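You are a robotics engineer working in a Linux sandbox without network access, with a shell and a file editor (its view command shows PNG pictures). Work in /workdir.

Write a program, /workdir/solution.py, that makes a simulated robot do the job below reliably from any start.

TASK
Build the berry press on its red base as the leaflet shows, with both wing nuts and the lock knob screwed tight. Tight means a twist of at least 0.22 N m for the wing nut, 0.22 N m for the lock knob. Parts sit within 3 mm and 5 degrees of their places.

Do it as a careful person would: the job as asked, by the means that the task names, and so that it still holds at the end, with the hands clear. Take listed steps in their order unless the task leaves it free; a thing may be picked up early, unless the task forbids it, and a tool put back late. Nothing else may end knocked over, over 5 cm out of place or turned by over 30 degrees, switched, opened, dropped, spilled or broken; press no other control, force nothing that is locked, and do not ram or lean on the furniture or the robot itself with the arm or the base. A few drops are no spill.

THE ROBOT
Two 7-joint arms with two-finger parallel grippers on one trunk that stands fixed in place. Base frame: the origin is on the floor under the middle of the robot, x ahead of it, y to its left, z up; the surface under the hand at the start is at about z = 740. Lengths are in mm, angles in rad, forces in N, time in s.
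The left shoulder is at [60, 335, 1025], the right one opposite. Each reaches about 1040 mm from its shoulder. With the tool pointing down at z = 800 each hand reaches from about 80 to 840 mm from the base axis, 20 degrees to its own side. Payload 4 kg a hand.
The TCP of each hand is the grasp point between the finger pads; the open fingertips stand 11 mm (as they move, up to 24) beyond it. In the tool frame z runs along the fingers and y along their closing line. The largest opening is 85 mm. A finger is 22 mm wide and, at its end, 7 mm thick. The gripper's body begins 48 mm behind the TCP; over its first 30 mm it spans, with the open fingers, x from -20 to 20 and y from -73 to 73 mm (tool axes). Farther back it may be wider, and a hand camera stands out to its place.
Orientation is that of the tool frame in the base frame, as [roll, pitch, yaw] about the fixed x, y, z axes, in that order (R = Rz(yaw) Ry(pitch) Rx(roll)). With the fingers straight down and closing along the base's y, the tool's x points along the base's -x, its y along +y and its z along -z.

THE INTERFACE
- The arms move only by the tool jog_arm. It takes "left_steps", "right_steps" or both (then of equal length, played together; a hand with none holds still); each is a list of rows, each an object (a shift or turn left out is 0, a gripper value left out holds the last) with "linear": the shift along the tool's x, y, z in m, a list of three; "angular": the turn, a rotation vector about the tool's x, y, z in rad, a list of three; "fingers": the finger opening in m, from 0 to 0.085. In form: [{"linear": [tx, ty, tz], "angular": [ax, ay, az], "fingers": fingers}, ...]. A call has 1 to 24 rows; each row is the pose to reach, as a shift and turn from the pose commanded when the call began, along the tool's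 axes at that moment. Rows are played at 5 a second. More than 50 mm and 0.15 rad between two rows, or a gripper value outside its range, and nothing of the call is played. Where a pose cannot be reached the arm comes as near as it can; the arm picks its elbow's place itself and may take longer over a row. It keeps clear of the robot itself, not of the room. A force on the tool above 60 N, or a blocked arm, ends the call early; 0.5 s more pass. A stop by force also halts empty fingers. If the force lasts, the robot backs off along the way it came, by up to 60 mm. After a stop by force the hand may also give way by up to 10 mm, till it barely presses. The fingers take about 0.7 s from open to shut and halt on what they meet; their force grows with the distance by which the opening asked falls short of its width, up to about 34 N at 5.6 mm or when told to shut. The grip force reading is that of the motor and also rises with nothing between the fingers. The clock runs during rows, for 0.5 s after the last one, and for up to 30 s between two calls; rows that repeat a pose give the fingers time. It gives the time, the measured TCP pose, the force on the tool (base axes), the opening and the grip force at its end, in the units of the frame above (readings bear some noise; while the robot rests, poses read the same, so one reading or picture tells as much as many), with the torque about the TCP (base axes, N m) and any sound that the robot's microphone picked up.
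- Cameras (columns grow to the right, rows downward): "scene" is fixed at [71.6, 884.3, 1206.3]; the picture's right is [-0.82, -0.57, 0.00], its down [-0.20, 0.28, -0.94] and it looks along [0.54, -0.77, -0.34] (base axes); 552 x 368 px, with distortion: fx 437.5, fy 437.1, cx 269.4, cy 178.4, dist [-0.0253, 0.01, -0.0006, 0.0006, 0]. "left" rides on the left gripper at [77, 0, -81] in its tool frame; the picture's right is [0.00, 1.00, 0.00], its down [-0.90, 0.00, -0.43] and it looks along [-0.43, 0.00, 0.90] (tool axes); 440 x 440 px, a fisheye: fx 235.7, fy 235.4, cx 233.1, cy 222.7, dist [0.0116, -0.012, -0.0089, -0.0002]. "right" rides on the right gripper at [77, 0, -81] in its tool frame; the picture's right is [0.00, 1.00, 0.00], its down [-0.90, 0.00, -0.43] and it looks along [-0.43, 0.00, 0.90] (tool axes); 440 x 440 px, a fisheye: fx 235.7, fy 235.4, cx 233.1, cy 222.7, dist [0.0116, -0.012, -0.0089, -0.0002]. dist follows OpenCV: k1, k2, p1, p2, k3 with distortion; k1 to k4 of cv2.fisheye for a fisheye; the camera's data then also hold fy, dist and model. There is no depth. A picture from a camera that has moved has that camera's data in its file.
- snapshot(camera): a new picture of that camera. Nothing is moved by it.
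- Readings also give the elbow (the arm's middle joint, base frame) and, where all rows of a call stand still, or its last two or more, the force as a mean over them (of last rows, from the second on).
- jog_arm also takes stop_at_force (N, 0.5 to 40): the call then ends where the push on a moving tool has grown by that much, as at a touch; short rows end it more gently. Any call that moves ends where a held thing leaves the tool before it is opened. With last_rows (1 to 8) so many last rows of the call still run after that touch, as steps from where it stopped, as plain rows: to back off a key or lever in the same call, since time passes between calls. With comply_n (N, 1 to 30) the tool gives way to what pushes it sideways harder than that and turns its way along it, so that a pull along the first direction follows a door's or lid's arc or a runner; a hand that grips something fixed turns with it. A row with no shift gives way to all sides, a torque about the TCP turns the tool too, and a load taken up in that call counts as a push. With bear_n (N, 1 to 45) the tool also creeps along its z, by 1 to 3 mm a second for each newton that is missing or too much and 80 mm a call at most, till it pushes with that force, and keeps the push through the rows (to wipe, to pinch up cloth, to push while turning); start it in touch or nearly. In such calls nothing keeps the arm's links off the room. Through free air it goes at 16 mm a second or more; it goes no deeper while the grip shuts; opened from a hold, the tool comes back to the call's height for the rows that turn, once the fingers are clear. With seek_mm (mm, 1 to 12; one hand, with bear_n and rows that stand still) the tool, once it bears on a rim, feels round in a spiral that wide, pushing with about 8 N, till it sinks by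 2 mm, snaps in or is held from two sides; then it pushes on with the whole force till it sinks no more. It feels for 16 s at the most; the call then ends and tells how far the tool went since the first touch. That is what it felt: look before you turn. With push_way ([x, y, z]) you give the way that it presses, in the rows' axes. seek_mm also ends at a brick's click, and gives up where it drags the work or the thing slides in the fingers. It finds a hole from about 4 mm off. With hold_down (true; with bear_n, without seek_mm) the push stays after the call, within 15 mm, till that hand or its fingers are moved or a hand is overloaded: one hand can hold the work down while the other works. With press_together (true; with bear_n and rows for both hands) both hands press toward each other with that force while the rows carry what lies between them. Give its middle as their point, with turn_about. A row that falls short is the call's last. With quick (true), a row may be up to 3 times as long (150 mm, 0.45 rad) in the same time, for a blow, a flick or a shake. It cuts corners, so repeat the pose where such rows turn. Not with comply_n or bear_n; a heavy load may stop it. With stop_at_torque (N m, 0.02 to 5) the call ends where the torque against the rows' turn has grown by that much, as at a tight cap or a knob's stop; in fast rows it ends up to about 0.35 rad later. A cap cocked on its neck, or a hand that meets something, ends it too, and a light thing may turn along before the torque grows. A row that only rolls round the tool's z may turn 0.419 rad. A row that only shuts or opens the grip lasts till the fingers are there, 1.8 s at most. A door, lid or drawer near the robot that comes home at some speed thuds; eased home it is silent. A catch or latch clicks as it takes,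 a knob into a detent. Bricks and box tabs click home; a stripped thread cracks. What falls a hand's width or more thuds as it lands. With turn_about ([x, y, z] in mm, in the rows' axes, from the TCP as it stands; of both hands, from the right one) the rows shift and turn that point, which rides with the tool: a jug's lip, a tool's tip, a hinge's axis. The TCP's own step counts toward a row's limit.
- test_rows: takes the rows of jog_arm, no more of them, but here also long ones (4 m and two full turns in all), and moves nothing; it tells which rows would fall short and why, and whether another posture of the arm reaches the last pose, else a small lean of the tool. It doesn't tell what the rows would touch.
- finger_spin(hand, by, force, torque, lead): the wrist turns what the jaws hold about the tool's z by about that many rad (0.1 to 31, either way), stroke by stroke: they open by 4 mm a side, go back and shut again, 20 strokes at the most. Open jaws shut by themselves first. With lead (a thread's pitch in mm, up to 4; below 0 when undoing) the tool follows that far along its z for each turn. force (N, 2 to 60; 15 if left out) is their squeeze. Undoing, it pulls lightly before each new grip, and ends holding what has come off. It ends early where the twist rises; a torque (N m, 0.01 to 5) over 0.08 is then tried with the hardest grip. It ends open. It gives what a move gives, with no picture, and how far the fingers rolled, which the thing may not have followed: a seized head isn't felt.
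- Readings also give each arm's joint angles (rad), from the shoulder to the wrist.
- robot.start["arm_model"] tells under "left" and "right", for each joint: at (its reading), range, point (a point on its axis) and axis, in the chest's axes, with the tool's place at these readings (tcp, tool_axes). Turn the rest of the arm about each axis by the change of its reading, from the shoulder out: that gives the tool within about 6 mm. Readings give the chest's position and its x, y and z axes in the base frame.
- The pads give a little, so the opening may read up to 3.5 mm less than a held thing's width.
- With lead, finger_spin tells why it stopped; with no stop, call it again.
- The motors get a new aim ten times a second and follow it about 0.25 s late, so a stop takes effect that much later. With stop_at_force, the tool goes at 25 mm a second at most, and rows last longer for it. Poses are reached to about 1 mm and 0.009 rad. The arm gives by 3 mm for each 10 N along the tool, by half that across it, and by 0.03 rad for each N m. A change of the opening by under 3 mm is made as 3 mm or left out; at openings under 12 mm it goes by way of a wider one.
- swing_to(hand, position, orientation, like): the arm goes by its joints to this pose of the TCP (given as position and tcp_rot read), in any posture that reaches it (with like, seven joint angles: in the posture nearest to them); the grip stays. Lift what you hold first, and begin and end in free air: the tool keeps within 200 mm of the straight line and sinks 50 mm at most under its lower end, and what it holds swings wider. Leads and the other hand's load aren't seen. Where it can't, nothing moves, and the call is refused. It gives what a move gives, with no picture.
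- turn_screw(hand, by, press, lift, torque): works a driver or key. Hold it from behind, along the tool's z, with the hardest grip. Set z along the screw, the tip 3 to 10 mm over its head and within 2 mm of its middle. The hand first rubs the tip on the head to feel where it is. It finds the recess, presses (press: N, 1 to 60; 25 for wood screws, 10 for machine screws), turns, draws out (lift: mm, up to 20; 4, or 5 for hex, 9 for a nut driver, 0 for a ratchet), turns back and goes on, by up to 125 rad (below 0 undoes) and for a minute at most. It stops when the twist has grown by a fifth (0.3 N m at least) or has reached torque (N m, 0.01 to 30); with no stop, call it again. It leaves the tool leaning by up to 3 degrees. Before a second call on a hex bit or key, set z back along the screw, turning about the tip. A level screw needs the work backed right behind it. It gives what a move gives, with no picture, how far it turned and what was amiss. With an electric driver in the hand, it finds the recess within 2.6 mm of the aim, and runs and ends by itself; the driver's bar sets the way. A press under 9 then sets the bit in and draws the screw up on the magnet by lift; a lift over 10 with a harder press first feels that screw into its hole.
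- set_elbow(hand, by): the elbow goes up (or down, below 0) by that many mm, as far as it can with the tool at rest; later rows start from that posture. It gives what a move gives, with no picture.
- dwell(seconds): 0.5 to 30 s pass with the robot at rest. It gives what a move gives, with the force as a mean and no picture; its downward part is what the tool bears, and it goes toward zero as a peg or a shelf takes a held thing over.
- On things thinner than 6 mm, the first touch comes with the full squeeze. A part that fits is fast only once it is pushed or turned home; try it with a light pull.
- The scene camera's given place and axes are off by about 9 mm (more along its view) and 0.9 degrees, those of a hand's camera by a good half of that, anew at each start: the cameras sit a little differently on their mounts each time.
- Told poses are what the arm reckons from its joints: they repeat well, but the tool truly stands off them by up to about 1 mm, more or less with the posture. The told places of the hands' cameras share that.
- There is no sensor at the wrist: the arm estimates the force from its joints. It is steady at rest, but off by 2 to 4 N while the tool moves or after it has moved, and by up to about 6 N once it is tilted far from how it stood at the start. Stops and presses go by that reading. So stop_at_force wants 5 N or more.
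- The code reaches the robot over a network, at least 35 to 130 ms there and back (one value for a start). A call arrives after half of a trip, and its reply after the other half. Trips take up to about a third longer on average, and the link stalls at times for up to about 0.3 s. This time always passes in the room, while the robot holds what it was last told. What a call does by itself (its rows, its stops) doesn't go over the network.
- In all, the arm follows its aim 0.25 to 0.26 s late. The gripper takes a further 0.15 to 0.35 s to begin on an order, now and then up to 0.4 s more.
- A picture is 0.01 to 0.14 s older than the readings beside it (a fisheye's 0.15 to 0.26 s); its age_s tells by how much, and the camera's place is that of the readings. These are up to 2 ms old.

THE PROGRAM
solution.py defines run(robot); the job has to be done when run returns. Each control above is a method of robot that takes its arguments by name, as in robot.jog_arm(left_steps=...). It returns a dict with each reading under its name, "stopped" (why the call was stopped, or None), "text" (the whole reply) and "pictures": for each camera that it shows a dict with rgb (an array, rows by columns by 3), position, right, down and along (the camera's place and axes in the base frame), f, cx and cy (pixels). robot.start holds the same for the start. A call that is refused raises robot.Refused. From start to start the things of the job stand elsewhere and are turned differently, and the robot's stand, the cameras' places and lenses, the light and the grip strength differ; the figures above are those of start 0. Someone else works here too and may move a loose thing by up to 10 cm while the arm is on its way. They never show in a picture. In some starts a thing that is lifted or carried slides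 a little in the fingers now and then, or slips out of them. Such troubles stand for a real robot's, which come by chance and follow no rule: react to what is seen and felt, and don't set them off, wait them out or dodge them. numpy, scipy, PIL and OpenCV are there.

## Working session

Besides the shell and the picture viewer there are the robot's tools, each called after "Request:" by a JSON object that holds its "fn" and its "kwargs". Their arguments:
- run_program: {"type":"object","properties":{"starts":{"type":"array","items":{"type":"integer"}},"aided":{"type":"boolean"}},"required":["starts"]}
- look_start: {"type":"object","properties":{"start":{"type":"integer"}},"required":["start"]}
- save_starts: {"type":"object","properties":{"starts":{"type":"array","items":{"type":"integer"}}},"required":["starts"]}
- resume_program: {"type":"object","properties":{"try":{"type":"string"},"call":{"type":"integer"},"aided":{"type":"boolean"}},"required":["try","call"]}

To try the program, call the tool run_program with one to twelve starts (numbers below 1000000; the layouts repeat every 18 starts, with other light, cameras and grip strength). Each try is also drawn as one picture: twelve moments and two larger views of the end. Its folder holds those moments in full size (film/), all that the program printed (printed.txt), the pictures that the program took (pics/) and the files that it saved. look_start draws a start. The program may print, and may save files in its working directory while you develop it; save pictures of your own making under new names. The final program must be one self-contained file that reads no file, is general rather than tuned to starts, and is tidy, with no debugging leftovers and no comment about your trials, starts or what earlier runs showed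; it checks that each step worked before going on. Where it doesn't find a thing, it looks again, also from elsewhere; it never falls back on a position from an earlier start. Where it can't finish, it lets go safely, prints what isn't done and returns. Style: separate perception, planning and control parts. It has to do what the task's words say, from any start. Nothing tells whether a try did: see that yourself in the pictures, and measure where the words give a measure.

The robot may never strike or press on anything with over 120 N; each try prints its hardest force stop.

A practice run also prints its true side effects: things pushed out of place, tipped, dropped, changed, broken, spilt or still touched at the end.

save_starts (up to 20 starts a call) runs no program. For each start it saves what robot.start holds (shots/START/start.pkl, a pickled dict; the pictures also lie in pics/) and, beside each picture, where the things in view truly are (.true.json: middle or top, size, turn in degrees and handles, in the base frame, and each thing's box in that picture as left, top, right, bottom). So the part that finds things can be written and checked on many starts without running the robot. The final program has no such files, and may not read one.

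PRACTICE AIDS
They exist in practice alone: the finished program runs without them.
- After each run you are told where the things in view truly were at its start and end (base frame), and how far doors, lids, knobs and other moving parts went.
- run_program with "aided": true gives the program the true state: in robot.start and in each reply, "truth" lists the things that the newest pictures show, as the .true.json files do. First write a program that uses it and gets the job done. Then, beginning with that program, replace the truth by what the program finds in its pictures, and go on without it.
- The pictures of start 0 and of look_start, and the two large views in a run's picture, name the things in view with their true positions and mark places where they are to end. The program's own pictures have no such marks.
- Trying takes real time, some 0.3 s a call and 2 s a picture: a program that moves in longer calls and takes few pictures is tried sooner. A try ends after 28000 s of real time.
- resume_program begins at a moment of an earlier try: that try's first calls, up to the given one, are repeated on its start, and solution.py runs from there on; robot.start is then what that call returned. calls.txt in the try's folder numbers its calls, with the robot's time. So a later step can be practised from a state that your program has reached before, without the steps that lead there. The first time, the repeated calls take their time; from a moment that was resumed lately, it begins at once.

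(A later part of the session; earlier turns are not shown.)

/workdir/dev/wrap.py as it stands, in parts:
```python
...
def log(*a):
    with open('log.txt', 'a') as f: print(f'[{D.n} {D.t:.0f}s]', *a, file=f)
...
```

```bash
cd /workdir; cut -c1-210 runs/013_start13/log.txt
```

```text
[46 62s]  missing {}
[46 62s] STATE survey cpu 21
[46 62s] HEMMED stave [753.7  14.5 746. ]
[46 62s] HEMMED stave [688.9 132.5 746. ]
[46 62s] FETCH stave at [753.7  14.5 746. ] left tilt 20 w 36 cost 6.1 direct None slide [20.  0.  0.]
[50 90s] MISHAP the stave is not where it was
[52 92s] SEARCH NEAR [753.7  14.5 746. ]
[63 114s]  missing {}
[63 114s] HEMMED stave [753.2  13.6 746. ]
[63 114s] HEMMED stave [688.6 132.8 746. ]
[63 114s] FETCH stave at [753.2  13.6 746. ] right tilt 20 w 36 cost 6.3 direct None slide [20.  0.  0.]
[68 126s]  confirm moved 0.2 turn 0.0 est-true [ 1.1 -0.3  0. ] tilt 90/90 yaw 62/-157
[78 138s]  in hand support 0.74 shown 0.86 moved [-0.6  0.5 -0.3] turn [ 0.3 -0.3  0.3] est-true [0.1 0.4 0.6] tilt 90/90 yaw -172/-74
[78 138s] SET DOWN
[82 145s]  in hand support 0.68 shown 0.86 moved [ 0.1 -0.   0. ] turn [-0.   0.1 -0.1] est-true [-0.8 -0.4 -0.8] tilt 0/179 yaw 90/-90
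[84 148s]  release at [ 495.9 -529.4  797.5] tool tilt 71 F [-2.4  0.9  0.6]
[90 155s]  confirm moved 0.7 turn 0.5 est-true [-1.  -0.  -0.5] tilt 0/180 yaw 91/-90
[90 155s] HEMMED stave [688.6 132.8 746. ]
[90 155s] SHOVE stave at [688.6 132.8 746. ] left tilt 34 slide [ 14.5 -35.1   0. ] to [704.1 118.8 746. ]
[99 182s]  confirm moved 1.0 turn 0.3 est-true [ 1.5  1.2 -0. ] tilt 90/90 yaw -65/177
[106 192s] SEARCH NEAR [704.1 118.8 746. ]
[116 206s]  missing {}
[116 206s] FETCH stave at [693.8 116.  746. ] left tilt 0 w 36 cost 0.5 direct True slide [0. 0. 0.]
[120 214s]  confirm moved 0.9 turn 0.0 est-true [  5.6 -16.9   0. ] tilt 90/90 yaw -169/177
[130 226s]  in hand support 0.63 shown 0.86 moved [0.4 0.7 3.9] turn [-0.1  9.9 -0.1] est-true [  6.5 -18.   60.6] tilt 80/90 yaw -171/177
[134 233s]  in hand support 0.73 shown 0.92 moved [-0.1  0.1  0.3] turn [ 0.  -0.1  0.1] est-true [  -4.4 -161.8  219.8] tilt 0/90 yaw 180/177
[138 240s]  in hand support 0.73 shown 0.92 moved [-0.1  0.   0. ] turn [-0.  -0.2 -0. ] est-true [  -6.4 -162.5  128.5] tilt 0/90 yaw -180/177
[138 240s]  press support 0.90 shown 0.09 moved [ 0.1 -1.2  0.1] est-true [ 1.5 -1.2  0.1] tilt 0/0 yaw -90/-90
[144 246s]  in hand support 0.67 shown 0.75 moved [ 0.1 -0.1  0. ] turn [-0.  -0.1  0. ] est-true [  -5.3 -162.8  105. ] tilt 0/90 yaw 180/177
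[144 246s]  release at [682.7 -30.8 851. ] tool tilt 80 F [-0.9  0.1  0.2]
[150 252s]  on seat support 0.75 shown 0.74 views 1 misfit 0.10 moved [ 0.2  0.2 -0. ] est-true [  -5.3 -163.1   91.5] tilt 0/90 yaw 180/177
[150 252s] STATE stave cpu 31
[150 252s] FETCH stave at [ 496.  -530.   797.5] right tilt 10 w 36 cost -0.1 direct True slide [0. 0. 0.]
[155 264s]  confirm moved 1.9 turn 0.4 est-true [ 0.8 -0.7 -0.5] tilt 0/180 yaw 90/-90
[165 275s]  in hand support 0.74 shown 0.88 moved [-0.8  0.   0.5] turn [ 0.7  0.1 -0.2] est-true [ 1.  -0.4 -0.3] tilt 1/179 yaw 90/-90
[170 285s]  in hand support 0.70 shown 0.86 moved [ 0.  -0.1 -0. ] turn [ 0.  -0.1 -0. ] est-true [-0.3  0.8  0.2] tilt 0/179 yaw -90/90
[174 292s]  in hand support 0.66 shown 0.74 moved [ 0.1  0.  -0.3] turn [-0.   0.1  0. ] est-true [0.7 1.5 0.6] tilt 0/180 yaw -90/90
[174 292s]  press support 0.70 shown 0.59 moved [0.4 2.  0.8] est-true [1.9 0.8 0.8] tilt 0/0 yaw -90/-90
[180 298s]  in hand support 0.52 shown 0.61 moved [ 0.2 -0.   0.1] turn [ 0. -0.  0.] est-true [-0.2  1.   0.2] tilt 0/180 yaw -90/90
[180 298s]  release at [625.8 -86.  851.2] tool tilt 11 F [-1.  -1.9  0. ]
[186 304s]  on seat support 0.76 shown 0.81 views 1 misfit 0.12 moved [-0.3  0.  -0.1] est-true [0.5 1.2 0.4] tilt 0/180 yaw -90/90
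[186 304s] STATE stave cpu 32
[186 304s] FETCH stave at [663.8 456.2 746. ] left tilt 30 w 36 cost 2.8 direct True slide [0. 0. 0.]
[191 315s]  confirm moved 1.0 turn 0.1 est-true [-1.1  0.1  0. ] tilt 90/90 yaw -54/-140
[201 326s]  in hand support 0.63 shown 0.88 moved [0.5 0.8 0.7] turn [-0.1  0.1  0.1] est-true [-0.8  0.2  0.5] tilt 90/90 yaw -34/154
[206 336s]  in hand support 0.74 shown 0.89 moved [-0.   0.1  0. ] turn [ 0.   0.1 -0.1] est-true [0.6 0.5 0.7] tilt 0/0 yaw 90/-90
[210 342s]  in hand support 0.78 shown 0.66 moved [-0.2  0.1  0.1] turn [ 0.1  0.1 -0.1] est-true [1.1 0.1 0.6] tilt 0/0 yaw 90/-90
[210 342s]  press support 0.74 shown 0.85 moved [-0.  -1.5  1.4] est-true [ 2.1 -0.3  1.4] tilt 0/0 yaw -90/-90
[216 348s]  in hand support 0.77 shown 0.61 moved [-0.1 -0.  -0. ] turn [ 0.   0.1 -0. ] est-true [ 1.2 -0.5  0.8] tilt 0/0 yaw 90/-91
[216 348s]  release at [626.2  26.5 851.8] tool tilt 60 F [ 0.8 -4.7 -2.1]
[222 354s]  on seat support 0.77 shown 0.56 views 1 misfit 0.24 moved [-0.3 -0.3  0.6] est-true [ 1.2 -0.5  1.1] tilt 0/0 yaw 90/-90
[222 354s] STATE stave cpu 34
[222 354s] FETCH stave at [414.3 236.9 746. ] left tilt 30 w 36 cost 2.6 direct True slide [0. 0. 0.]
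[226 362s]  confirm moved 0.7 turn 0.0 est-true [ 1.  -0.4  0. ] tilt 90/90 yaw 102/-153
[236 373s]  in hand support 0.65 shown 0.82 moved [0.9 0.5 1.3] turn [ 0.1 -0.1 -0.2] est-true [0.7 0.2 0.3] tilt 90/90 yaw -170/-2
[244 386s]  in hand support 0.71 shown 0.82 moved [-0.4  0.  -0.7] turn [ 0.  -0.1 -0.1] est-true [0.1 0.9 1.2] tilt 0/0 yaw 180/0
[248 393s]  in hand support 0.64 shown 0.88 moved [0.  0.1 0. ] turn [ 0.  0. -0.] est-true [0.  0.1 1.3] tilt 0/0 yaw 179/-1
[248 393s]  press support 0.75 shown 0.71 moved [-0.1  0.2  1.7] est-true [1.9 0.1 1.7] tilt 0/0 yaw -90/-90
[254 398s]  in hand support 0.69 shown 0.66 moved [-0.3  0.   0.2] turn [-0.  0. -0.] est-true [0.1 1.  1.1] tilt 0/1 yaw 180/0
[254 398s]  release at [569.1 -30.  853.1] tool tilt 60 F [-1.6  0.4 -0.4]
[260 405s]  on seat support 0.81 shown 0.74 views 1 misfit 0.32 moved [-0.1  0.2  0.9] est-true [0.7 0.  1.4] tilt 0/0 yaw 180/0
[260 405s] STATE stave cpu 37
[260 405s] FETCH stave at [441.8 317.8 746. ] left tilt 30 w 36 cost 3.4 direct True slide [0. 0. 0.]
[268 422s]  confirm moved 0.8 turn 0.0 est-true [1.5 0.  0. ] tilt 90/90 yaw 167/-12
[278 433s]  in hand support 0.65 shown 0.89 moved [0.5 0.4 0.5] turn [ 0.2  0.3 -0.2] est-true [0.8 0.2 0.4] tilt 90/90 yaw -4/-19
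[286 445s]  in hand support 0.68 shown 0.92 moved [-0.2  0.2 -0.1] turn [ 0.   0.1 -0. ] est-true [0.9 1.2 1. ] tilt 0/179 yaw 135/-45
[290 451s]  in hand support 0.68 shown 0.94 moved [ 0.1  0.  -0.2] turn [ 0.   0.1 -0. ] est-true [1.3 0.6 0.6] tilt 0/179 yaw 135/-45
[290 451s]  press support 0.67 shown 0.45 moved [0.6 0.6 1.1] est-true [2.4 0.4 1.1] tilt 0/0 yaw -90/-90
[296 457s]  in hand support 0.67 shown 0.72 moved [-0.1 -0.1 -0.5] turn [-0.  0. -0.] est-true [1.1 1.  0.9] tilt 0/180 yaw 135/-45
[296 457s]  release at [586.1  11.  852.9] tool tilt 61 F [-3.6 -0.9 -1.2]
[302 463s]  on seat support 0.78 shown 0.74 views 1 misfit 0.32 moved [-0.3  0.4  0.8] est-true [0.9 1.1 1.3] tilt 0/180 yaw 135/-46
[302 463s] STATE stave cpu 41
[302 463s] FETCH stave at [501.4 391.1 746. ] left tilt 10 w 36 cost 4.2 direct False slide [0. 0. 0.]
[306 472s]  confirm moved 0.6 turn 0.1 est-true [-0.2 -0.   0. ] tilt 90/90 yaw -178/-176
[316 483s]  in hand support 0.76 shown 0.87 moved [-1.   0.3 -0.1] turn [ 0.  -0.1  0.3] est-true [-0.8 -0.5  0.7] tilt 90/90 yaw 26/-39
[316 483s] SET DOWN
[324 497s]  in hand support 0.76 shown 0.87 moved [-0.2  0.1  0.3] turn [-0.  0.  0.] est-true [-0.6 -0.7  0.2] tilt 0/180 yaw 120/-60
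[326 500s]  release at [ 496.1 -528.8  797.5] tool tilt 80 F [-0.3 -2.6 -0.8]
[332 506s]  confirm moved 1.4 turn 1.6 est-true [-0.5 -0.4 -0.5] tilt 0/180 yaw 118/-60
[332 506s] FETCH stave at [ 496.5 -530.4  797.5] right tilt 10 w 12 cost 0.1 direct True slide [0. 0. 0.]
[338 521s]  confirm moved 0.6 turn 1.2 est-true [ 0.  -0.8 -0.5] tilt 0/180 yaw 120/-60
[348 532s]  in hand support 0.82 shown 0.88 moved [0.1 0.4 0.3] turn [0.2 0.6 0.3] est-true [-0.1 -1.3 -0.5] tilt 1/180 yaw 119/-60
[353 541s]  in hand support 0.70 shown 0.88 moved [ 0.1  0.  -0.1] turn [0.  0.1 0. ] est-true [1.1 1.1 0.3] tilt 0/180 yaw -45/135
[357 548s]  in hand support 0.60 shown 0.72 moved [ 0.1  0.  -0.1] turn [ 0.   0.1 -0. ] est-true [1.4 1.1 0.7] tilt 0/180 yaw -45/135
[357 548s]  press support 0.71 shown 0.61 moved [-0.6  0.6  0.9] est-true [1.8 0.9 0.9] tilt 0/0 yaw -90/-90
[363 553s]  in hand support 0.63 shown 0.60 moved [0.  0.  0.1] turn [-0.1 -0.  -0. ] est-true [ 1.2  1.  -0.1] tilt 0/179 yaw -45/135
[363 553s]  release at [666.2 -70.  851.9] tool tilt 11 F [-0.3 -1.5  0.5]
[369 559s]  on seat support 0.60 shown 0.66 views 1 misfit 0.06 moved [0.  0.1 0.1] est-true [1.5 1.4 0.6] tilt 0/180 yaw -45/135
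[369 559s] STATE stave cpu 45
[369 559s] FETCH stave at [483.4 439.5 746. ] left tilt 20 w 36 cost 3.9 direct False slide [0. 0. 0.]
[374 574s]  confirm moved 0.8 turn 0.1 est-true [-0.4  0.2  0. ] tilt 90/90 yaw 162/-105
[384 585s]  in hand support 0.76 shown 0.84 moved [-0.8  0.6 -0. ] turn [-0.1 -0.4  0.1] est-true [-0.3 -0.4 -0. ] tilt 91/90 yaw -10/140
[384 585s] SET DOWN
[392 599s]  in hand support 0.76 shown 0.86 moved [0.1 0.  0. ] turn [-0.   0.1 -0.1] est-true [ 0.4 -0.3 -0.3] tilt 0/1 yaw -120/60
[394 602s]  release at [520.4 421.4 796.8] tool tilt 70 F [-0.6  2.3  1.1]
[400 608s]  confirm moved 1.1 turn 0.5 est-true [ 0.4 -0.3  0.5] tilt 0/0 yaw -119/60
[400 608s] FETCH stave at [520.4 421.7 797.5] left tilt 20 w 12 cost -0.3 direct True slide [0. 0. 0.]
[405 618s]  confirm moved 1.8 turn 0.1 est-true [-1.   0.8  0.5] tilt 0/0 yaw -119/60
[415 630s]  in hand support 0.85 shown 0.86 moved [-0.   0.5 -0.3] turn [0.2 0.3 0.1] est-true [-0.9  0.8  0.5] tilt 0/0 yaw 61/61
[420 638s]  in hand support 0.73 shown 0.88 moved [ 0.3  0.  -0.2] turn [ 0.   0.1 -0. ] est-true [ 1.5 -0.1  0.1] tilt 0/1 yaw -135/-135
[424 645s]  in hand support 0.68 shown 0.72 moved [ 0.   0.1 -0.1] turn [-0.1  0.1 -0. ] est-true [0.5 0.4 0.8] tilt 0/0 yaw -135/-135
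[424 645s]  press support 0.67 shown 0.50 moved [-0.5 -0.9  1.1] est-true [ 1.8 -0.1  1.1] tilt 0/0 yaw -90/-90
[430 651s]  in hand support 0.69 shown 0.61 moved [0.1 0.2 0.2] turn [-0. -0.  0.] est-true [1.2 0.1 0.9] tilt 0/1 yaw -135/-135
[430 651s]  release at [666.2  10.1 851.9] tool tilt 21 F [-0.7  0.8 -2. ]
[436 657s]  on seat support 0.61 shown 0.64 views 1 misfit 0.26 moved [ 0.6 -0.3  0.3] est-true [ 1.7 -0.2  0.8] tilt 0/0 yaw -135/-135
[436 657s] STATE stave cpu 52
[436 657s] FETCH stave at [806.2 123.9 746. ] right tilt 45 w 36 cost 5.4 direct True slide [0. 0. 0.]
[438 667s] MISHAP halted on the way (None)
[438 667s] FETCH stave at [806.2 123.9 746. ] right tilt 45 w 36 cost 6.8 direct True slide [0. 0. 0.]
[443 678s]  confirm moved 1.7 turn 0.4 est-true [1.4 1.1 0. ] tilt 90/90 yaw 74/-58
[453 690s]  in hand support 0.70 shown 0.94 moved [ 0.2  0.6 -0.8] turn [ 0.3  0.1 -0. ] est-true [0.9 0.9 0.7] tilt 90/90 yaw -109/-86
[458 699s]  in hand support 0.62 shown 0.85 moved [ 0.  -0.2 -0.2] turn [-0.  -0.  -0.1] est-true [-0.2 -0.2  0.1] tilt 0/179 yaw -135/45
[462 705s]  in hand support 0.61 shown 0.85 moved [-0. -0. -0.] turn [ 0. -0. -0.] est-true [-0.2 -0.9  0.1] tilt 0/179 yaw -135/45
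[462 705s]  press support 0.66 shown 0.43 moved [-0.  -1.1 -0.2] est-true [ 1.8 -1.4 -0.2] tilt 0/0 yaw -90/-90
[468 711s]  in hand support 0.57 shown 0.71 moved [ 0.1 -0.1 -0.1] turn [-0.  0. -0.] est-true [ 0.2 -1.3 -0.4] tilt 0/180 yaw -136/45
[468 711s]  release at [585.2 -71.3 850.6] tool tilt 45 F [-5.   0.2 -0.8]
[474 717s]  on seat support 0.75 shown 0.83 views 1 misfit 0.27 moved [-0.1 -0.4  0.7] est-true [ 0.3 -0.8  1.2] tilt 0/180 yaw -136/45
[474 717s] STATE stave cpu 55
[474 717s] FETCH hoop at [533.9 188.3 751.5] right tilt 0 w 19 cost 0.2 direct True slide [0. 0. 0.]
[478 723s]  confirm moved 0.3 turn 0.0 est-true [1.2 0.4 0.5] tilt 0/0 yaw 0/-93
[488 734s]  in hand support 0.64 shown 0.73 moved [ 0.1  1.2 -1.7] turn [-0.1 -0.2  0. ] est-true [0.9 0.3 0.7] tilt 0/0 yaw -165/-94
[492 740s]  in hand support 0.70 shown 0.73 moved [-0.1 -0.2  0.2] turn [0.1 0.1 0. ] est-true [ 1.7 -0.1  1.5] tilt 0/0 yaw -135/-64
[492 740s]  press support 0.64 shown 0.37 moved [0.5 1.5 0.6] est-true [2.4 0.2 0.6] tilt 0/0 yaw -90/-90
[498 746s]  in hand support 0.72 shown 0.73 moved [-0.  -0.   0.1] turn [0. 0. 0.] est-true [1.4 0.3 0.5] tilt 0/0 yaw -135/-64
[498 746s]  release at [626.4 -29.7 895.5] tool tilt 0 F [-0.3  0.3 -1.2]
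[504 752s]  on seat support 0.69 shown 0.90 views 1 misfit 0.42 moved [-1.2 -0.2  0.4] est-true [ 0.3 -0.1 -7.1] tilt 0/0 yaw -135/-64
[504 752s] STATE hoop cpu 57
[504 752s] FETCH sleeve at [ 701.  -301.1  802.5] right tilt 0 w 4.6 cost 0.4 direct True slide [0. 0. 0.]
[509 764s]  confirm moved 0.7 turn 0.1 est-true [1.8 1.  0.5] tilt 0/0 yaw 12/-142
[519 775s]  in hand support 0.51 shown 0.77 moved [-1.6  0.1  0.9] turn [-0.4 -0.1 -0. ] est-true [ 2.8  1.7 61.8] tilt 1/0 yaw 132/-142
[523 782s]  in hand support 0.80 shown 0.77 moved [0.2 0.5 0.2] turn [-0.2  0.2 -0. ] est-true [-72.6 272.5 172.7] tilt 1/0 yaw -150/-142
[523 782s]  press support 0.61 shown 0.23 moved [-0.6  1.3 -0.1] est-true [ 2.   1.4 -0.1] tilt 0/0 yaw -90/-90
[530 793s]  in hand support 0.78 shown 0.56 moved [ 0.3  0.4 -0.4] turn [-0.2  0.1 -0. ] est-true [0.2 1.1 0.4] tilt 0/0 yaw -151/-62
[530 793s]  release at [626.2 -28.9 848.4] tool tilt 1 F [-0.6 -1.8 -0.3]
[536 799s]  on seat support 0.82 shown 0.81 views 1 misfit 0.56 moved [-1.4 -0.5  0.7] est-true [0.6 0.7 1.2] tilt 0/0 yaw -150/-63
[536 799s] STATE sleeve cpu 59
[536 799s] FETCH plunger at [ 768.2 -457.4  804. ] right tilt 12 w 31 cost -0.6 direct True slide [0. 0. 0.]
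[540 805s]  confirm moved 0.8 turn 0.0 est-true [-0.1 -0.2 -0. ] tilt 0/0 yaw -6/-84
[550 816s]  in hand support 0.55 shown 0.84 moved [-2.5  0.4  2.8] turn [0.4 0.  0.1] est-true [-1.5 -0.4 -2.5] tilt 0/0 yaw -96/-84
[554 823s]  in hand support 0.57 shown 0.84 moved [ 0.6  0.  -0.1] turn [-0.2  0.3 -0. ] est-true [-1.2 -1.  -2.9] tilt 0/0 yaw -60/-48
[554 823s]  press support 0.67 shown 0.35 moved [-0.4 -1.5 -0. ] est-true [ 1.6 -0.2 -0. ] tilt 0/0 yaw -90/-90
[561 835s]  in hand support 0.62 shown 0.62 moved [ 0.4 -0.1 -0.5] turn [-0.  0. -0.] est-true [ 0.2 -0.7 -1.4] tilt 0/1 yaw -60/-48
[561 835s]  release at [626.2 -30.7 846.6] tool tilt 12 F [-1.1 -1.  -0.6]
[567 841s]  on seat support 0.83 shown 1.00 views 1 misfit 0.19 moved [0.3 0.1 0.2] est-true [0.2 1.  0.2] tilt 1/0 yaw -60/-49
[567 841s] STATE plunger cpu 61
[567 841s] FETCH crossbar at [ 442.6 -102.1  789.5] right tilt 12 w 10 cost -2.1 direct True slide [0. 0. 0.]
[571 845s]  confirm moved 0.5 turn 0.0 est-true [0.2 0.6 0.5] tilt 0/0 yaw 83/-97
[581 856s]  in hand support 0.74 shown 0.85 moved [-0.8  0.5 -0.2] turn [-0.1 -0.5  0.2] est-true [-0.5 -0.1  0.2] tilt 0/0 yaw 83/-97
[586 866s]  in hand support 0.65 shown 0.84 moved [ 0.3  0.2 -0.1] turn [ 0.   0.1 -0.1] est-true [1.2 0.7 0.4] tilt 0/1 yaw -90/90
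[586 866s]  press support 0.70 shown 0.35 moved [0.3 0.7 0.3] est-true [2.2 0.7 0.3] tilt 0/0 yaw -90/-90
[592 873s]  in hand support 0.66 shown 0.83 moved [-0.  -0.2  0.3] turn [ 0.1 -0.   0. ] est-true [1.3 1.  0.2] tilt 0/0 yaw -90/90
[592 873s]  release at [626.3 -29.  964.2] tool tilt 12 F [-1.9 -0.1 -4.9]
[598 879s]  on seat support 0.69 shown 0.97 views 1 misfit 0.10 moved [ 0.  -0.1  0.3] est-true [1.5 0.6 0.8] tilt 0/0 yaw -90/90
[598 879s] STATE crossbar cpu 62
[598 879s] FETCH wing nut at [ 542.9 -193.9  749.2] right tilt 0 w 43.6 cost 1.7 direct True slide [0. 0. 0.]
[602 885s]  confirm moved 1.3 turn 0.3 est-true [2.  0.6 0.2] tilt 90/90 yaw -92/-92
[612 896s]  in hand support 0.75 shown 0.98 moved [0.6 0.6 0.3] turn [-0.1 -0.4  0.1] est-true [2.1 0.4 0.6] tilt 91/90 yaw 88/-92
[617 907s]  in hand support 0.73 shown 0.98 moved [0.1 0.  0.1] turn [-0. -0. -0.] est-true [ 0.5 -0.7 -0.5] tilt 0/1 yaw -112/67
[617 907s]  press support 0.64 shown 0.03 moved [-2.1 -1.8  0. ] est-true [ 0.3 -1.1  0. ] tilt 0/0 yaw -90/-90
[622 912s]  in hand support 0.74 shown 0.98 moved [ 0.  -0.   0.1] turn [-0.   0.1 -0. ] est-true [ 0.2 -1.4 -0.5] tilt 0/3 yaw -113/67
[622 912s]  release at [ 624.2 -137.4  966.5] tool tilt 90 F [ 0.1  0.6 -2.5]
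[628 918s]  on seat support 0.67 shown 1.00 views 1 misfit 0.34 moved [ 0.9 -0.1 -0.4] est-true [-0.4 -1.3 -0.4] tilt 0/0 yaw -114/68
[628 918s] TWIST ('right', 0, array([ 0.3,  0.7,  0. ,  1. , -0. ,  1.4,  0.1]))
[637 940s]  press support 0.65 shown 0.23 moved [ 1.4  1.2 -0. ] est-true [ 1.8  0.1 -0. ] tilt 0/0 yaw -90/-90
[637 940s]  on thread score 0.78 shown 0.95 moved [-0.5 -0.2  0.7] est-true [ 0.7 -0.2  0.5] tilt 0/0 yaw 68/68
[738 1135s]  fork_down turns 6.2
[742 1138s]  on thread score 0.62 shown 1.00 moved [-1.3 -0.6 -7.5] est-true [-0.3 -0.3  0.5] tilt 0/0 yaw 21/21
[742 1138s] STATE wing nut cpu 69
[742 1138s] FETCH wing nut at [ 610.6 -476.7  749.2] right tilt 0 w 43.6 cost 3.5 direct True slide [0. 0. 0.]
[750 1155s]  confirm moved 2.2 turn 0.1 est-true [ 1.5 -1.7  0.2] tilt 90/90 yaw -162/-161
[755 1162s] MISHAP the grasp of the wing nut failed
[757 1165s] SEARCH NEAR [ 611.5 -478.7  749.2]
[766 1178s]  missing {}
[766 1178s] FETCH wing nut at [ 626.8 -386.9  749.2] right tilt 0 w 43.6 cost 3.5 direct True slide [0. 0. 0.]
[771 1188s]  confirm moved 0.3 turn 2.6 est-true [ 1.8 -0.2  0.2] tilt 90/90 yaw -168/-162
[781 1199s]  in hand support 0.62 shown 0.94 moved [-1.9  1.7  1. ] turn [-7.9 -2.2  1.5] est-true [ 2.1 -1.9 -0.9] tilt 92/90 yaw 11/-164
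[785 1208s]  in hand support 0.67 shown 0.94 moved [-1.1 -0.1  0.7] turn [-6.2  1.8 -2. ] est-true [ 2.3 -1.6 -2. ] tilt 3/5 yaw -96/78
[785 1208s]  press support 0.53 shown 0.03 moved [ 0.2 -1.6  0.1] est-true [ 0.9 -1.3  0.1] tilt 0/0 yaw -90/-90
[790 1213s]  in hand support 0.67 shown 0.94 moved [ 0.1 -0.1  0. ] turn [-0.1  0.   0.2] est-true [ 2.4 -1.  -1.8] tilt 0/3 yaw -90/85
[790 1213s]  release at [626.4  75.  967.2] tool tilt 90 F [-1.8 -0.1  1.3]
[796 1219s]  on seat support 0.67 shown 1.00 views 1 misfit 0.14 moved [ 0.2  0.1 -0.3] est-true [ 0.9 -1.  -0.3] tilt 0/0 yaw -102/78
[796 1219s] TWIST ('left', 3, array([ 0.4,  0.8,  0. ,  0.9,  0. ,  1.4, -0. ]))
[801 1233s]  press support 0.72 shown 0.18 moved [-0.5  1.2 -0.3] est-true [ 0.4 -0.  -0.3] tilt 0/0 yaw -90/-90
[801 1233s]  on thread score 0.75 shown 0.94 moved [-1.3 -0.2 -0.4] est-true [-0.6 -0.3 -0.6] tilt 0/0 yaw 78/78
[895 1432s]  fork_down turns 6.2
[899 1436s]  on thread score 0.63 shown 0.96 moved [-0.3 -0.7 -6.3] est-true [ 0.3 -0.8  1.7] tilt 0/0 yaw 39/39
[899 1436s] STATE wing nut cpu 77
[899 1436s] FETCH handle at [ 767.5 -137.2  749.3] right tilt 24 w 23.0 cost -0.5 direct True slide [0. 0. 0.]
[904 1448s]  confirm moved 1.8 turn 0.0 est-true [ 1.2 -0.8  0.3] tilt 0/0 yaw 83/83
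[914 1459s]  in hand support 0.66 shown 0.87 moved [-0.1  0.7 -0.2] turn [-0.4 -0.3 -0.3] est-true [ 1.2 -0.9 -0.4] tilt 1/0 yaw -97/83
[918 1464s]  in hand support 0.62 shown 0.87 moved [-0.1  0.5  0. ] turn [ 0.   0.  -0.1] est-true [ 2.3 -0.9  0.5] tilt 0/1 yaw -90/90
[918 1464s]  press support 0.71 shown 0.41 moved [ 0.9  0.1 -0.4] est-true [1.2 0.1 0.1] tilt 0/0 yaw -90/90
[924 1472s]  in hand support 0.61 shown 0.87 moved [ 0.  -0.1 -0. ] turn [-0.  -0.1  0.1] est-true [ 1.7 -0.7 -0.1] tilt 0/1 yaw -90/89
[924 1472s]  release at [626.7 -30.7 993.9] tool tilt 24 F [ 2.1 -1.9  0.7]
[930 1478s]  on seat support 0.76 shown 1.00 views 1 misfit 0.19 moved [-0.2  0.   0.4] est-true [1.  0.1 0.7] tilt 0/0 yaw -91/89
[930 1478s] STATE handle cpu 78
[930 1478s] FETCH lock knob at [687.  353.1 753.8] left tilt 24 w 29 cost 1.2 direct True slide [0. 0. 0.]
[939 1496s]  confirm moved 1.2 turn 0.0 no truth
[949 1509s]  in hand support 0.59 shown 0.88 moved [ 0.4  0.8 -0.6] turn [-0.  -0.5  0. ] no truth
[953 1516s]  in hand support 0.66 shown 0.88 moved [-0.1 -0.1 -0. ] turn [ 0. -0. -0.] no truth
[953 1516s]  press support 0.61 shown 0.65 moved [-0.2 -0.1 -0. ] est-true [1.1 0.  0.5] tilt 0/0 yaw -90/90
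[958 1521s]  in hand support 0.60 shown 0.88 moved [ 0.2 -0.  -0.1] turn [ 0.1  0.1 -0. ] no truth
[958 1521s]  release at [ 626.   -29.6 1023.9] tool tilt 24 F [ 0.  -1.4 -4.7]
[964 1527s]  on seat support 0.67 shown 1.00 views 1 misfit 0.26 moved [ 0.1 -0.5 -0.6] no truth
[964 1527s] TWIST ('right', 9, array([ 0.5,  0.7, -0. ,  0.8,  0. ,  1.4, -0.1]))
[969 1539s]  press support 0.65 shown 0.45 moved [-0.9  0.1  0.1] est-true [0.2 0.2 0.6] tilt 0/0 yaw -90/90
[1085 1791s]  roll_down turns 6.4
[1089 1795s]  on thread score 0.69 shown 1.00 moved [-0.4  0.1 -7.7] no truth
[1089 1795s] STATE lock knob cpu 80
[1090 1799s] END cpu 81
```

```bash
cd /workdir; cat > dev/lg.sh <<'E'
#!/bin/bash
# lg.sh run from to : compact log
awk -v a=${2:-0} -v b=${3:-99999} '{n=substr($1,2)+0; if(n>=a&&n<=b) print}' /workdir/runs/$1/log.txt | sed -E 's/ +/ /g; s/\[ /[/g; s/ \]/]/g; s/^\[([0-9]+) [0-9]+s\]/\1/; s/support/su/; s/shown/sh/; s/est-true/e-t/; s/\.( |\])/\1/g' | cut -c1-170
E
cat > dev/cl.sh <<'E'
#!/bin/bash
awk -v a=${2:-0} -v b=${3:-99999} '{n=$1+0; if(n>=a&&n<=b) print}' /workdir/runs/$1/calls.log | sed -E "s/ +/ /g; s/\[ /[/g; s/ \]/]/g; s/jog_arm //; s/'//g; s/stop_at_//; s/\.( |\])/\1/g" | grep -v snapshot | cut -c1-${4:-170}
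E
chmod +x dev/*.sh; n=$(grep "STATE crossbar" runs/013_start0/log.txt | sed -E 's/^\[([0-9]+).*/\1/'); dev/lg.sh 013_start0 $n | head -70
```

```text
584 on seat su 0.65 sh 0.96 views 1 misfit 0.41 moved [0.9 0 -0.8] e-t [0.4 0.5 -0.3] tilt 0/0 yaw -88/-88
584 STATE crossbar cpu 53
584 FETCH wing nut at [725.2 -383 749.2] right tilt 0 w 43.6 cost 3.5 direct True slide [0 0 0]
588 confirm moved 0.3 turn 1.6 e-t [0.4 0 0.2] tilt 90/90 yaw 160/160
598 in hand su 0.70 sh 0.98 moved [-0.6 0.7 0.6] turn [0.4 -0.4 -0.5] e-t [0.3 -0.4 -0.3] tilt 91/90 yaw -20/161
603 in hand su 0.74 sh 0.98 moved [-1.2 0.6 0.4] turn [0.8 1.9 -3.6] e-t [0.8 0.1 -0.2] tilt 4/4 yaw -65/114
603 press su 0.62 sh 0.02 moved [6.5 1 -0] e-t [6 1.2 -0] tilt 0/0 yaw -89/-88
607 SEEK 4 it sank and bears again, or i
610 in hand su 0.70 sh 0.96 moved [3 0.6 -4.7] turn [0.5 -23.7 -2.5] e-t [0.1 -0.6 0.5] tilt 24/26 yaw -65/112
614 in hand su 0.68 sh 0.96 moved [-0.1 0 0] turn [0 -0 -0.1] e-t [0.3 -1.1 1] tilt 24/26 yaw -65/112
614 press su 0.29 sh 0.02 moved [1.5 1.5 0.1] e-t [7.6 2.6 0.1] tilt 0/0 yaw -90/-88
617 SEEK 6 
620 in hand su 0.53 sh 0.93 moved [0.2 0.2 0.5] turn [0.1 -0.1 -0.2] e-t [-0.2 0.3 -0.2] tilt 2/8 yaw -71/105
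624 in hand su 0.62 sh 0.93 moved [-0.5 -0.1 0.2] turn [-1.6 -2 -2.9] e-t [0.9 0.4 -0.8] tilt 4/8 yaw -73/105
624 press su 0.57 sh 0.03 moved [-6.4 -0.6 -0] e-t [-0.3 0.5 -0] tilt 0/0 yaw -89/-88
627 SEEK 8 it sank and bears again, or i
630 in hand su 0.58 sh 0.94 moved [-0.1 -0.1 0.2] turn [0 0 -0] e-t [0.8 1.1 -0.2] tilt 3/6 yaw -68/110
631 MISHAP the wing nut does not go in
632 SET DOWN
636 in hand su 0.61 sh 0.93 moved [0.1 0.2 0.2] turn [0 -0.1 -0] e-t [-0 -1.5 -1.7] tilt 90/93 yaw -30/152
638 release at [520.5 219.9 753.9] tool tilt 25 F [-0.1 0.7 0]
644 confirm moved 3.9 turn 1.9 e-t [0.7 -0.8 0.2] tilt 90/90 yaw -28/151
644 FETCH wing nut at [519.7 224.2 749.2] left tilt 0 w 43.6 cost 4.1 direct True slide [0 0 0]
649 confirm moved 1.1 turn 6.6 e-t [0.8 0.3 0.2] tilt 90/90 yaw -35/151
655 MISHAP the grasp of the wing nut failed
657 SEARCH NEAR [519.8 225.3 749.2]
667 missing {}
667 FETCH wing nut at [502.3 199.7 752.3] left tilt 12 w 43.6 cost 0.2 direct True slide [0 0 0]
672 confirm moved 0.4 turn 0.2 e-t [-1.1 0.6 0.2] tilt 0/0 yaw 55/55
682 in hand su 0.78 sh 0.99 moved [-0 0.4 -0.2] turn [0.2 0.2 -0.1] e-t [-0.2 0.8 0.2] tilt 0/0 yaw -125/55
686 in hand su 0.78 sh 0.99 moved [0 0 -0] turn [0.1 0 -0] e-t [0 0.2 -0.5] tilt 0/0 yaw -111/69
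686 press su 0.69 sh 0.19 moved [0.6 -0 -0.1] e-t [0.3 0.3 -0.1] tilt 0/0 yaw -88/-88
691 in hand su 0.77 sh 0.98 moved [0.3 0.1 0.1] turn [0 0.1 -0] e-t [-0 0.2 -0.2] tilt 0/0 yaw -111/69
691 release at [627 118.2 965.8] tool tilt 11 F [1.1 -1.9 -0.7]
697 on seat su 0.71 sh 1.00 views 1 misfit 0.19 moved [0.2 0.2 -0.5] e-t [0.1 0.5 -0.4] tilt 0/0 yaw -111/69
697 TWIST ('left', 0, array([0.4, 0.8, -0 , 0.9, -0 , 1.4, 0]))
701 press su 0.72 sh 0.22 moved [0.5 0.4 -0.4] e-t [0.8 0.5 -0.4] tilt 0/0 yaw -88/-88
701 on thread score 0.74 sh 0.98 moved [-0.3 -0.6 0] e-t [0.2 0.3 -0.4] tilt 0/0 yaw 69/69
807 fork_down turns 0.0
811 on thread score 0.66 sh 0.98 moved [1.9 2.4 -7] e-t [1.3 1.2 1] tilt 0/0 yaw 29/29
811 MISHAP the wing nut is not screwed home
811 TWIST ('left', 0, array([0.4, 0.8, 0 , 0.9, -0 , 1.4, -0.8]))
815 press su 0.72 sh 0.28 moved [-0.1 2 -0.5] e-t [1.6 0.5 -0.5] tilt 0/0 yaw -89/-89
815 on thread score 0.74 sh 1.00 moved [0.5 -0.1 -6.5] e-t [1.7 0.5 1] tilt 0/0 yaw 29/29
845 fork_down turns 0.0
849 on thread score 0.70 sh 0.99 moved [-0.6 0.6 -7.4] e-t [0.7 1.3 0.6] tilt 0/0 yaw 24/23
849 MISHAP the wing nut is not screwed home
849 TWIST ('left', 0, array([0.4, 0.8, -0 , 0.9, -0 , 1.5, 0.8]))
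857 press su 0.69 sh 0.08 moved [-1 3.4 0.2] e-t [0.6 3.9 0.2] tilt 0/0 yaw -89/-89
857 on thread score 0.72 sh 0.83 moved [-0.3 -3.2 -9.7] e-t [-0.3 0.8 -1.5] tilt 0/0 yaw 24/23
868 fork_down turns 0.2
872 on thread score 0.25 sh 0.87 moved [0.9 1.2 -10.9] e-t [0.9 5.2 -2.9] tilt 0/0 yaw 25/20
878 on thread score 0.64 sh 0.99 moved [0.3 -3.7 -8.6] e-t [0.3 0.3 -0.5] tilt 0/0 yaw 20/20
878 MISHAP the wing nut is not on its stud
878 SEARCH NEAR [628 124.1 958.6]
889 missing {'wing nut': 1}
889 FETCH wing nut at [755 -455.7 749.2] right tilt 8 w 43.6 cost 11.7 direct False slide [0 0 0]
894 confirm moved 0.4 turn 0.9 e-t [0.3 0.6 0.2] tilt 90/90 yaw 52/52
904 in hand su 0.74 sh 0.98 moved [-0.3 0.5 -0.1] turn [0.3 -0.3 -0.6] e-t [-0.7 0.5 0.2] tilt 90/90 yaw -127/53
904 SET DOWN
909 in hand su 0.75 sh 0.98 moved [-0.1 0 0.1] turn [-0 -0 -0] e-t [-0.1 -0.3 -0.1] tilt 90/90 yaw -60/120
911 release at [519.8 221.7 749.4] tool tilt 8 F [-1 0.9 3.7]
917 confirm moved 2.6 turn 5.7 e-t [0.5 -0.2 0.2] tilt 90/90 yaw -54/120
917 FETCH wing nut at [522.5 218.8 749.2] left tilt 0 w 43.6 cost 4.0 direct True slide [0 0 0]
922 confirm moved 1.5 turn 8.2 e-t [-0.7 0.7 0.2] tilt 90/90 yaw -62/120
927 MISHAP the grasp of the wing nut failed
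929 SEARCH NEAR [521.3 219.7 749.2]
938 missing {'wing nut': 1}
938 FETCH wing nut at [499.4 206.9 752.3] left tilt 12 w 43.6 cost 0.4 direct True slide [0 0 0]
942 confirm moved 0.5 turn 0.4 e-t [-1 0.6 0.2] tilt 0/0 yaw 27/-153
```

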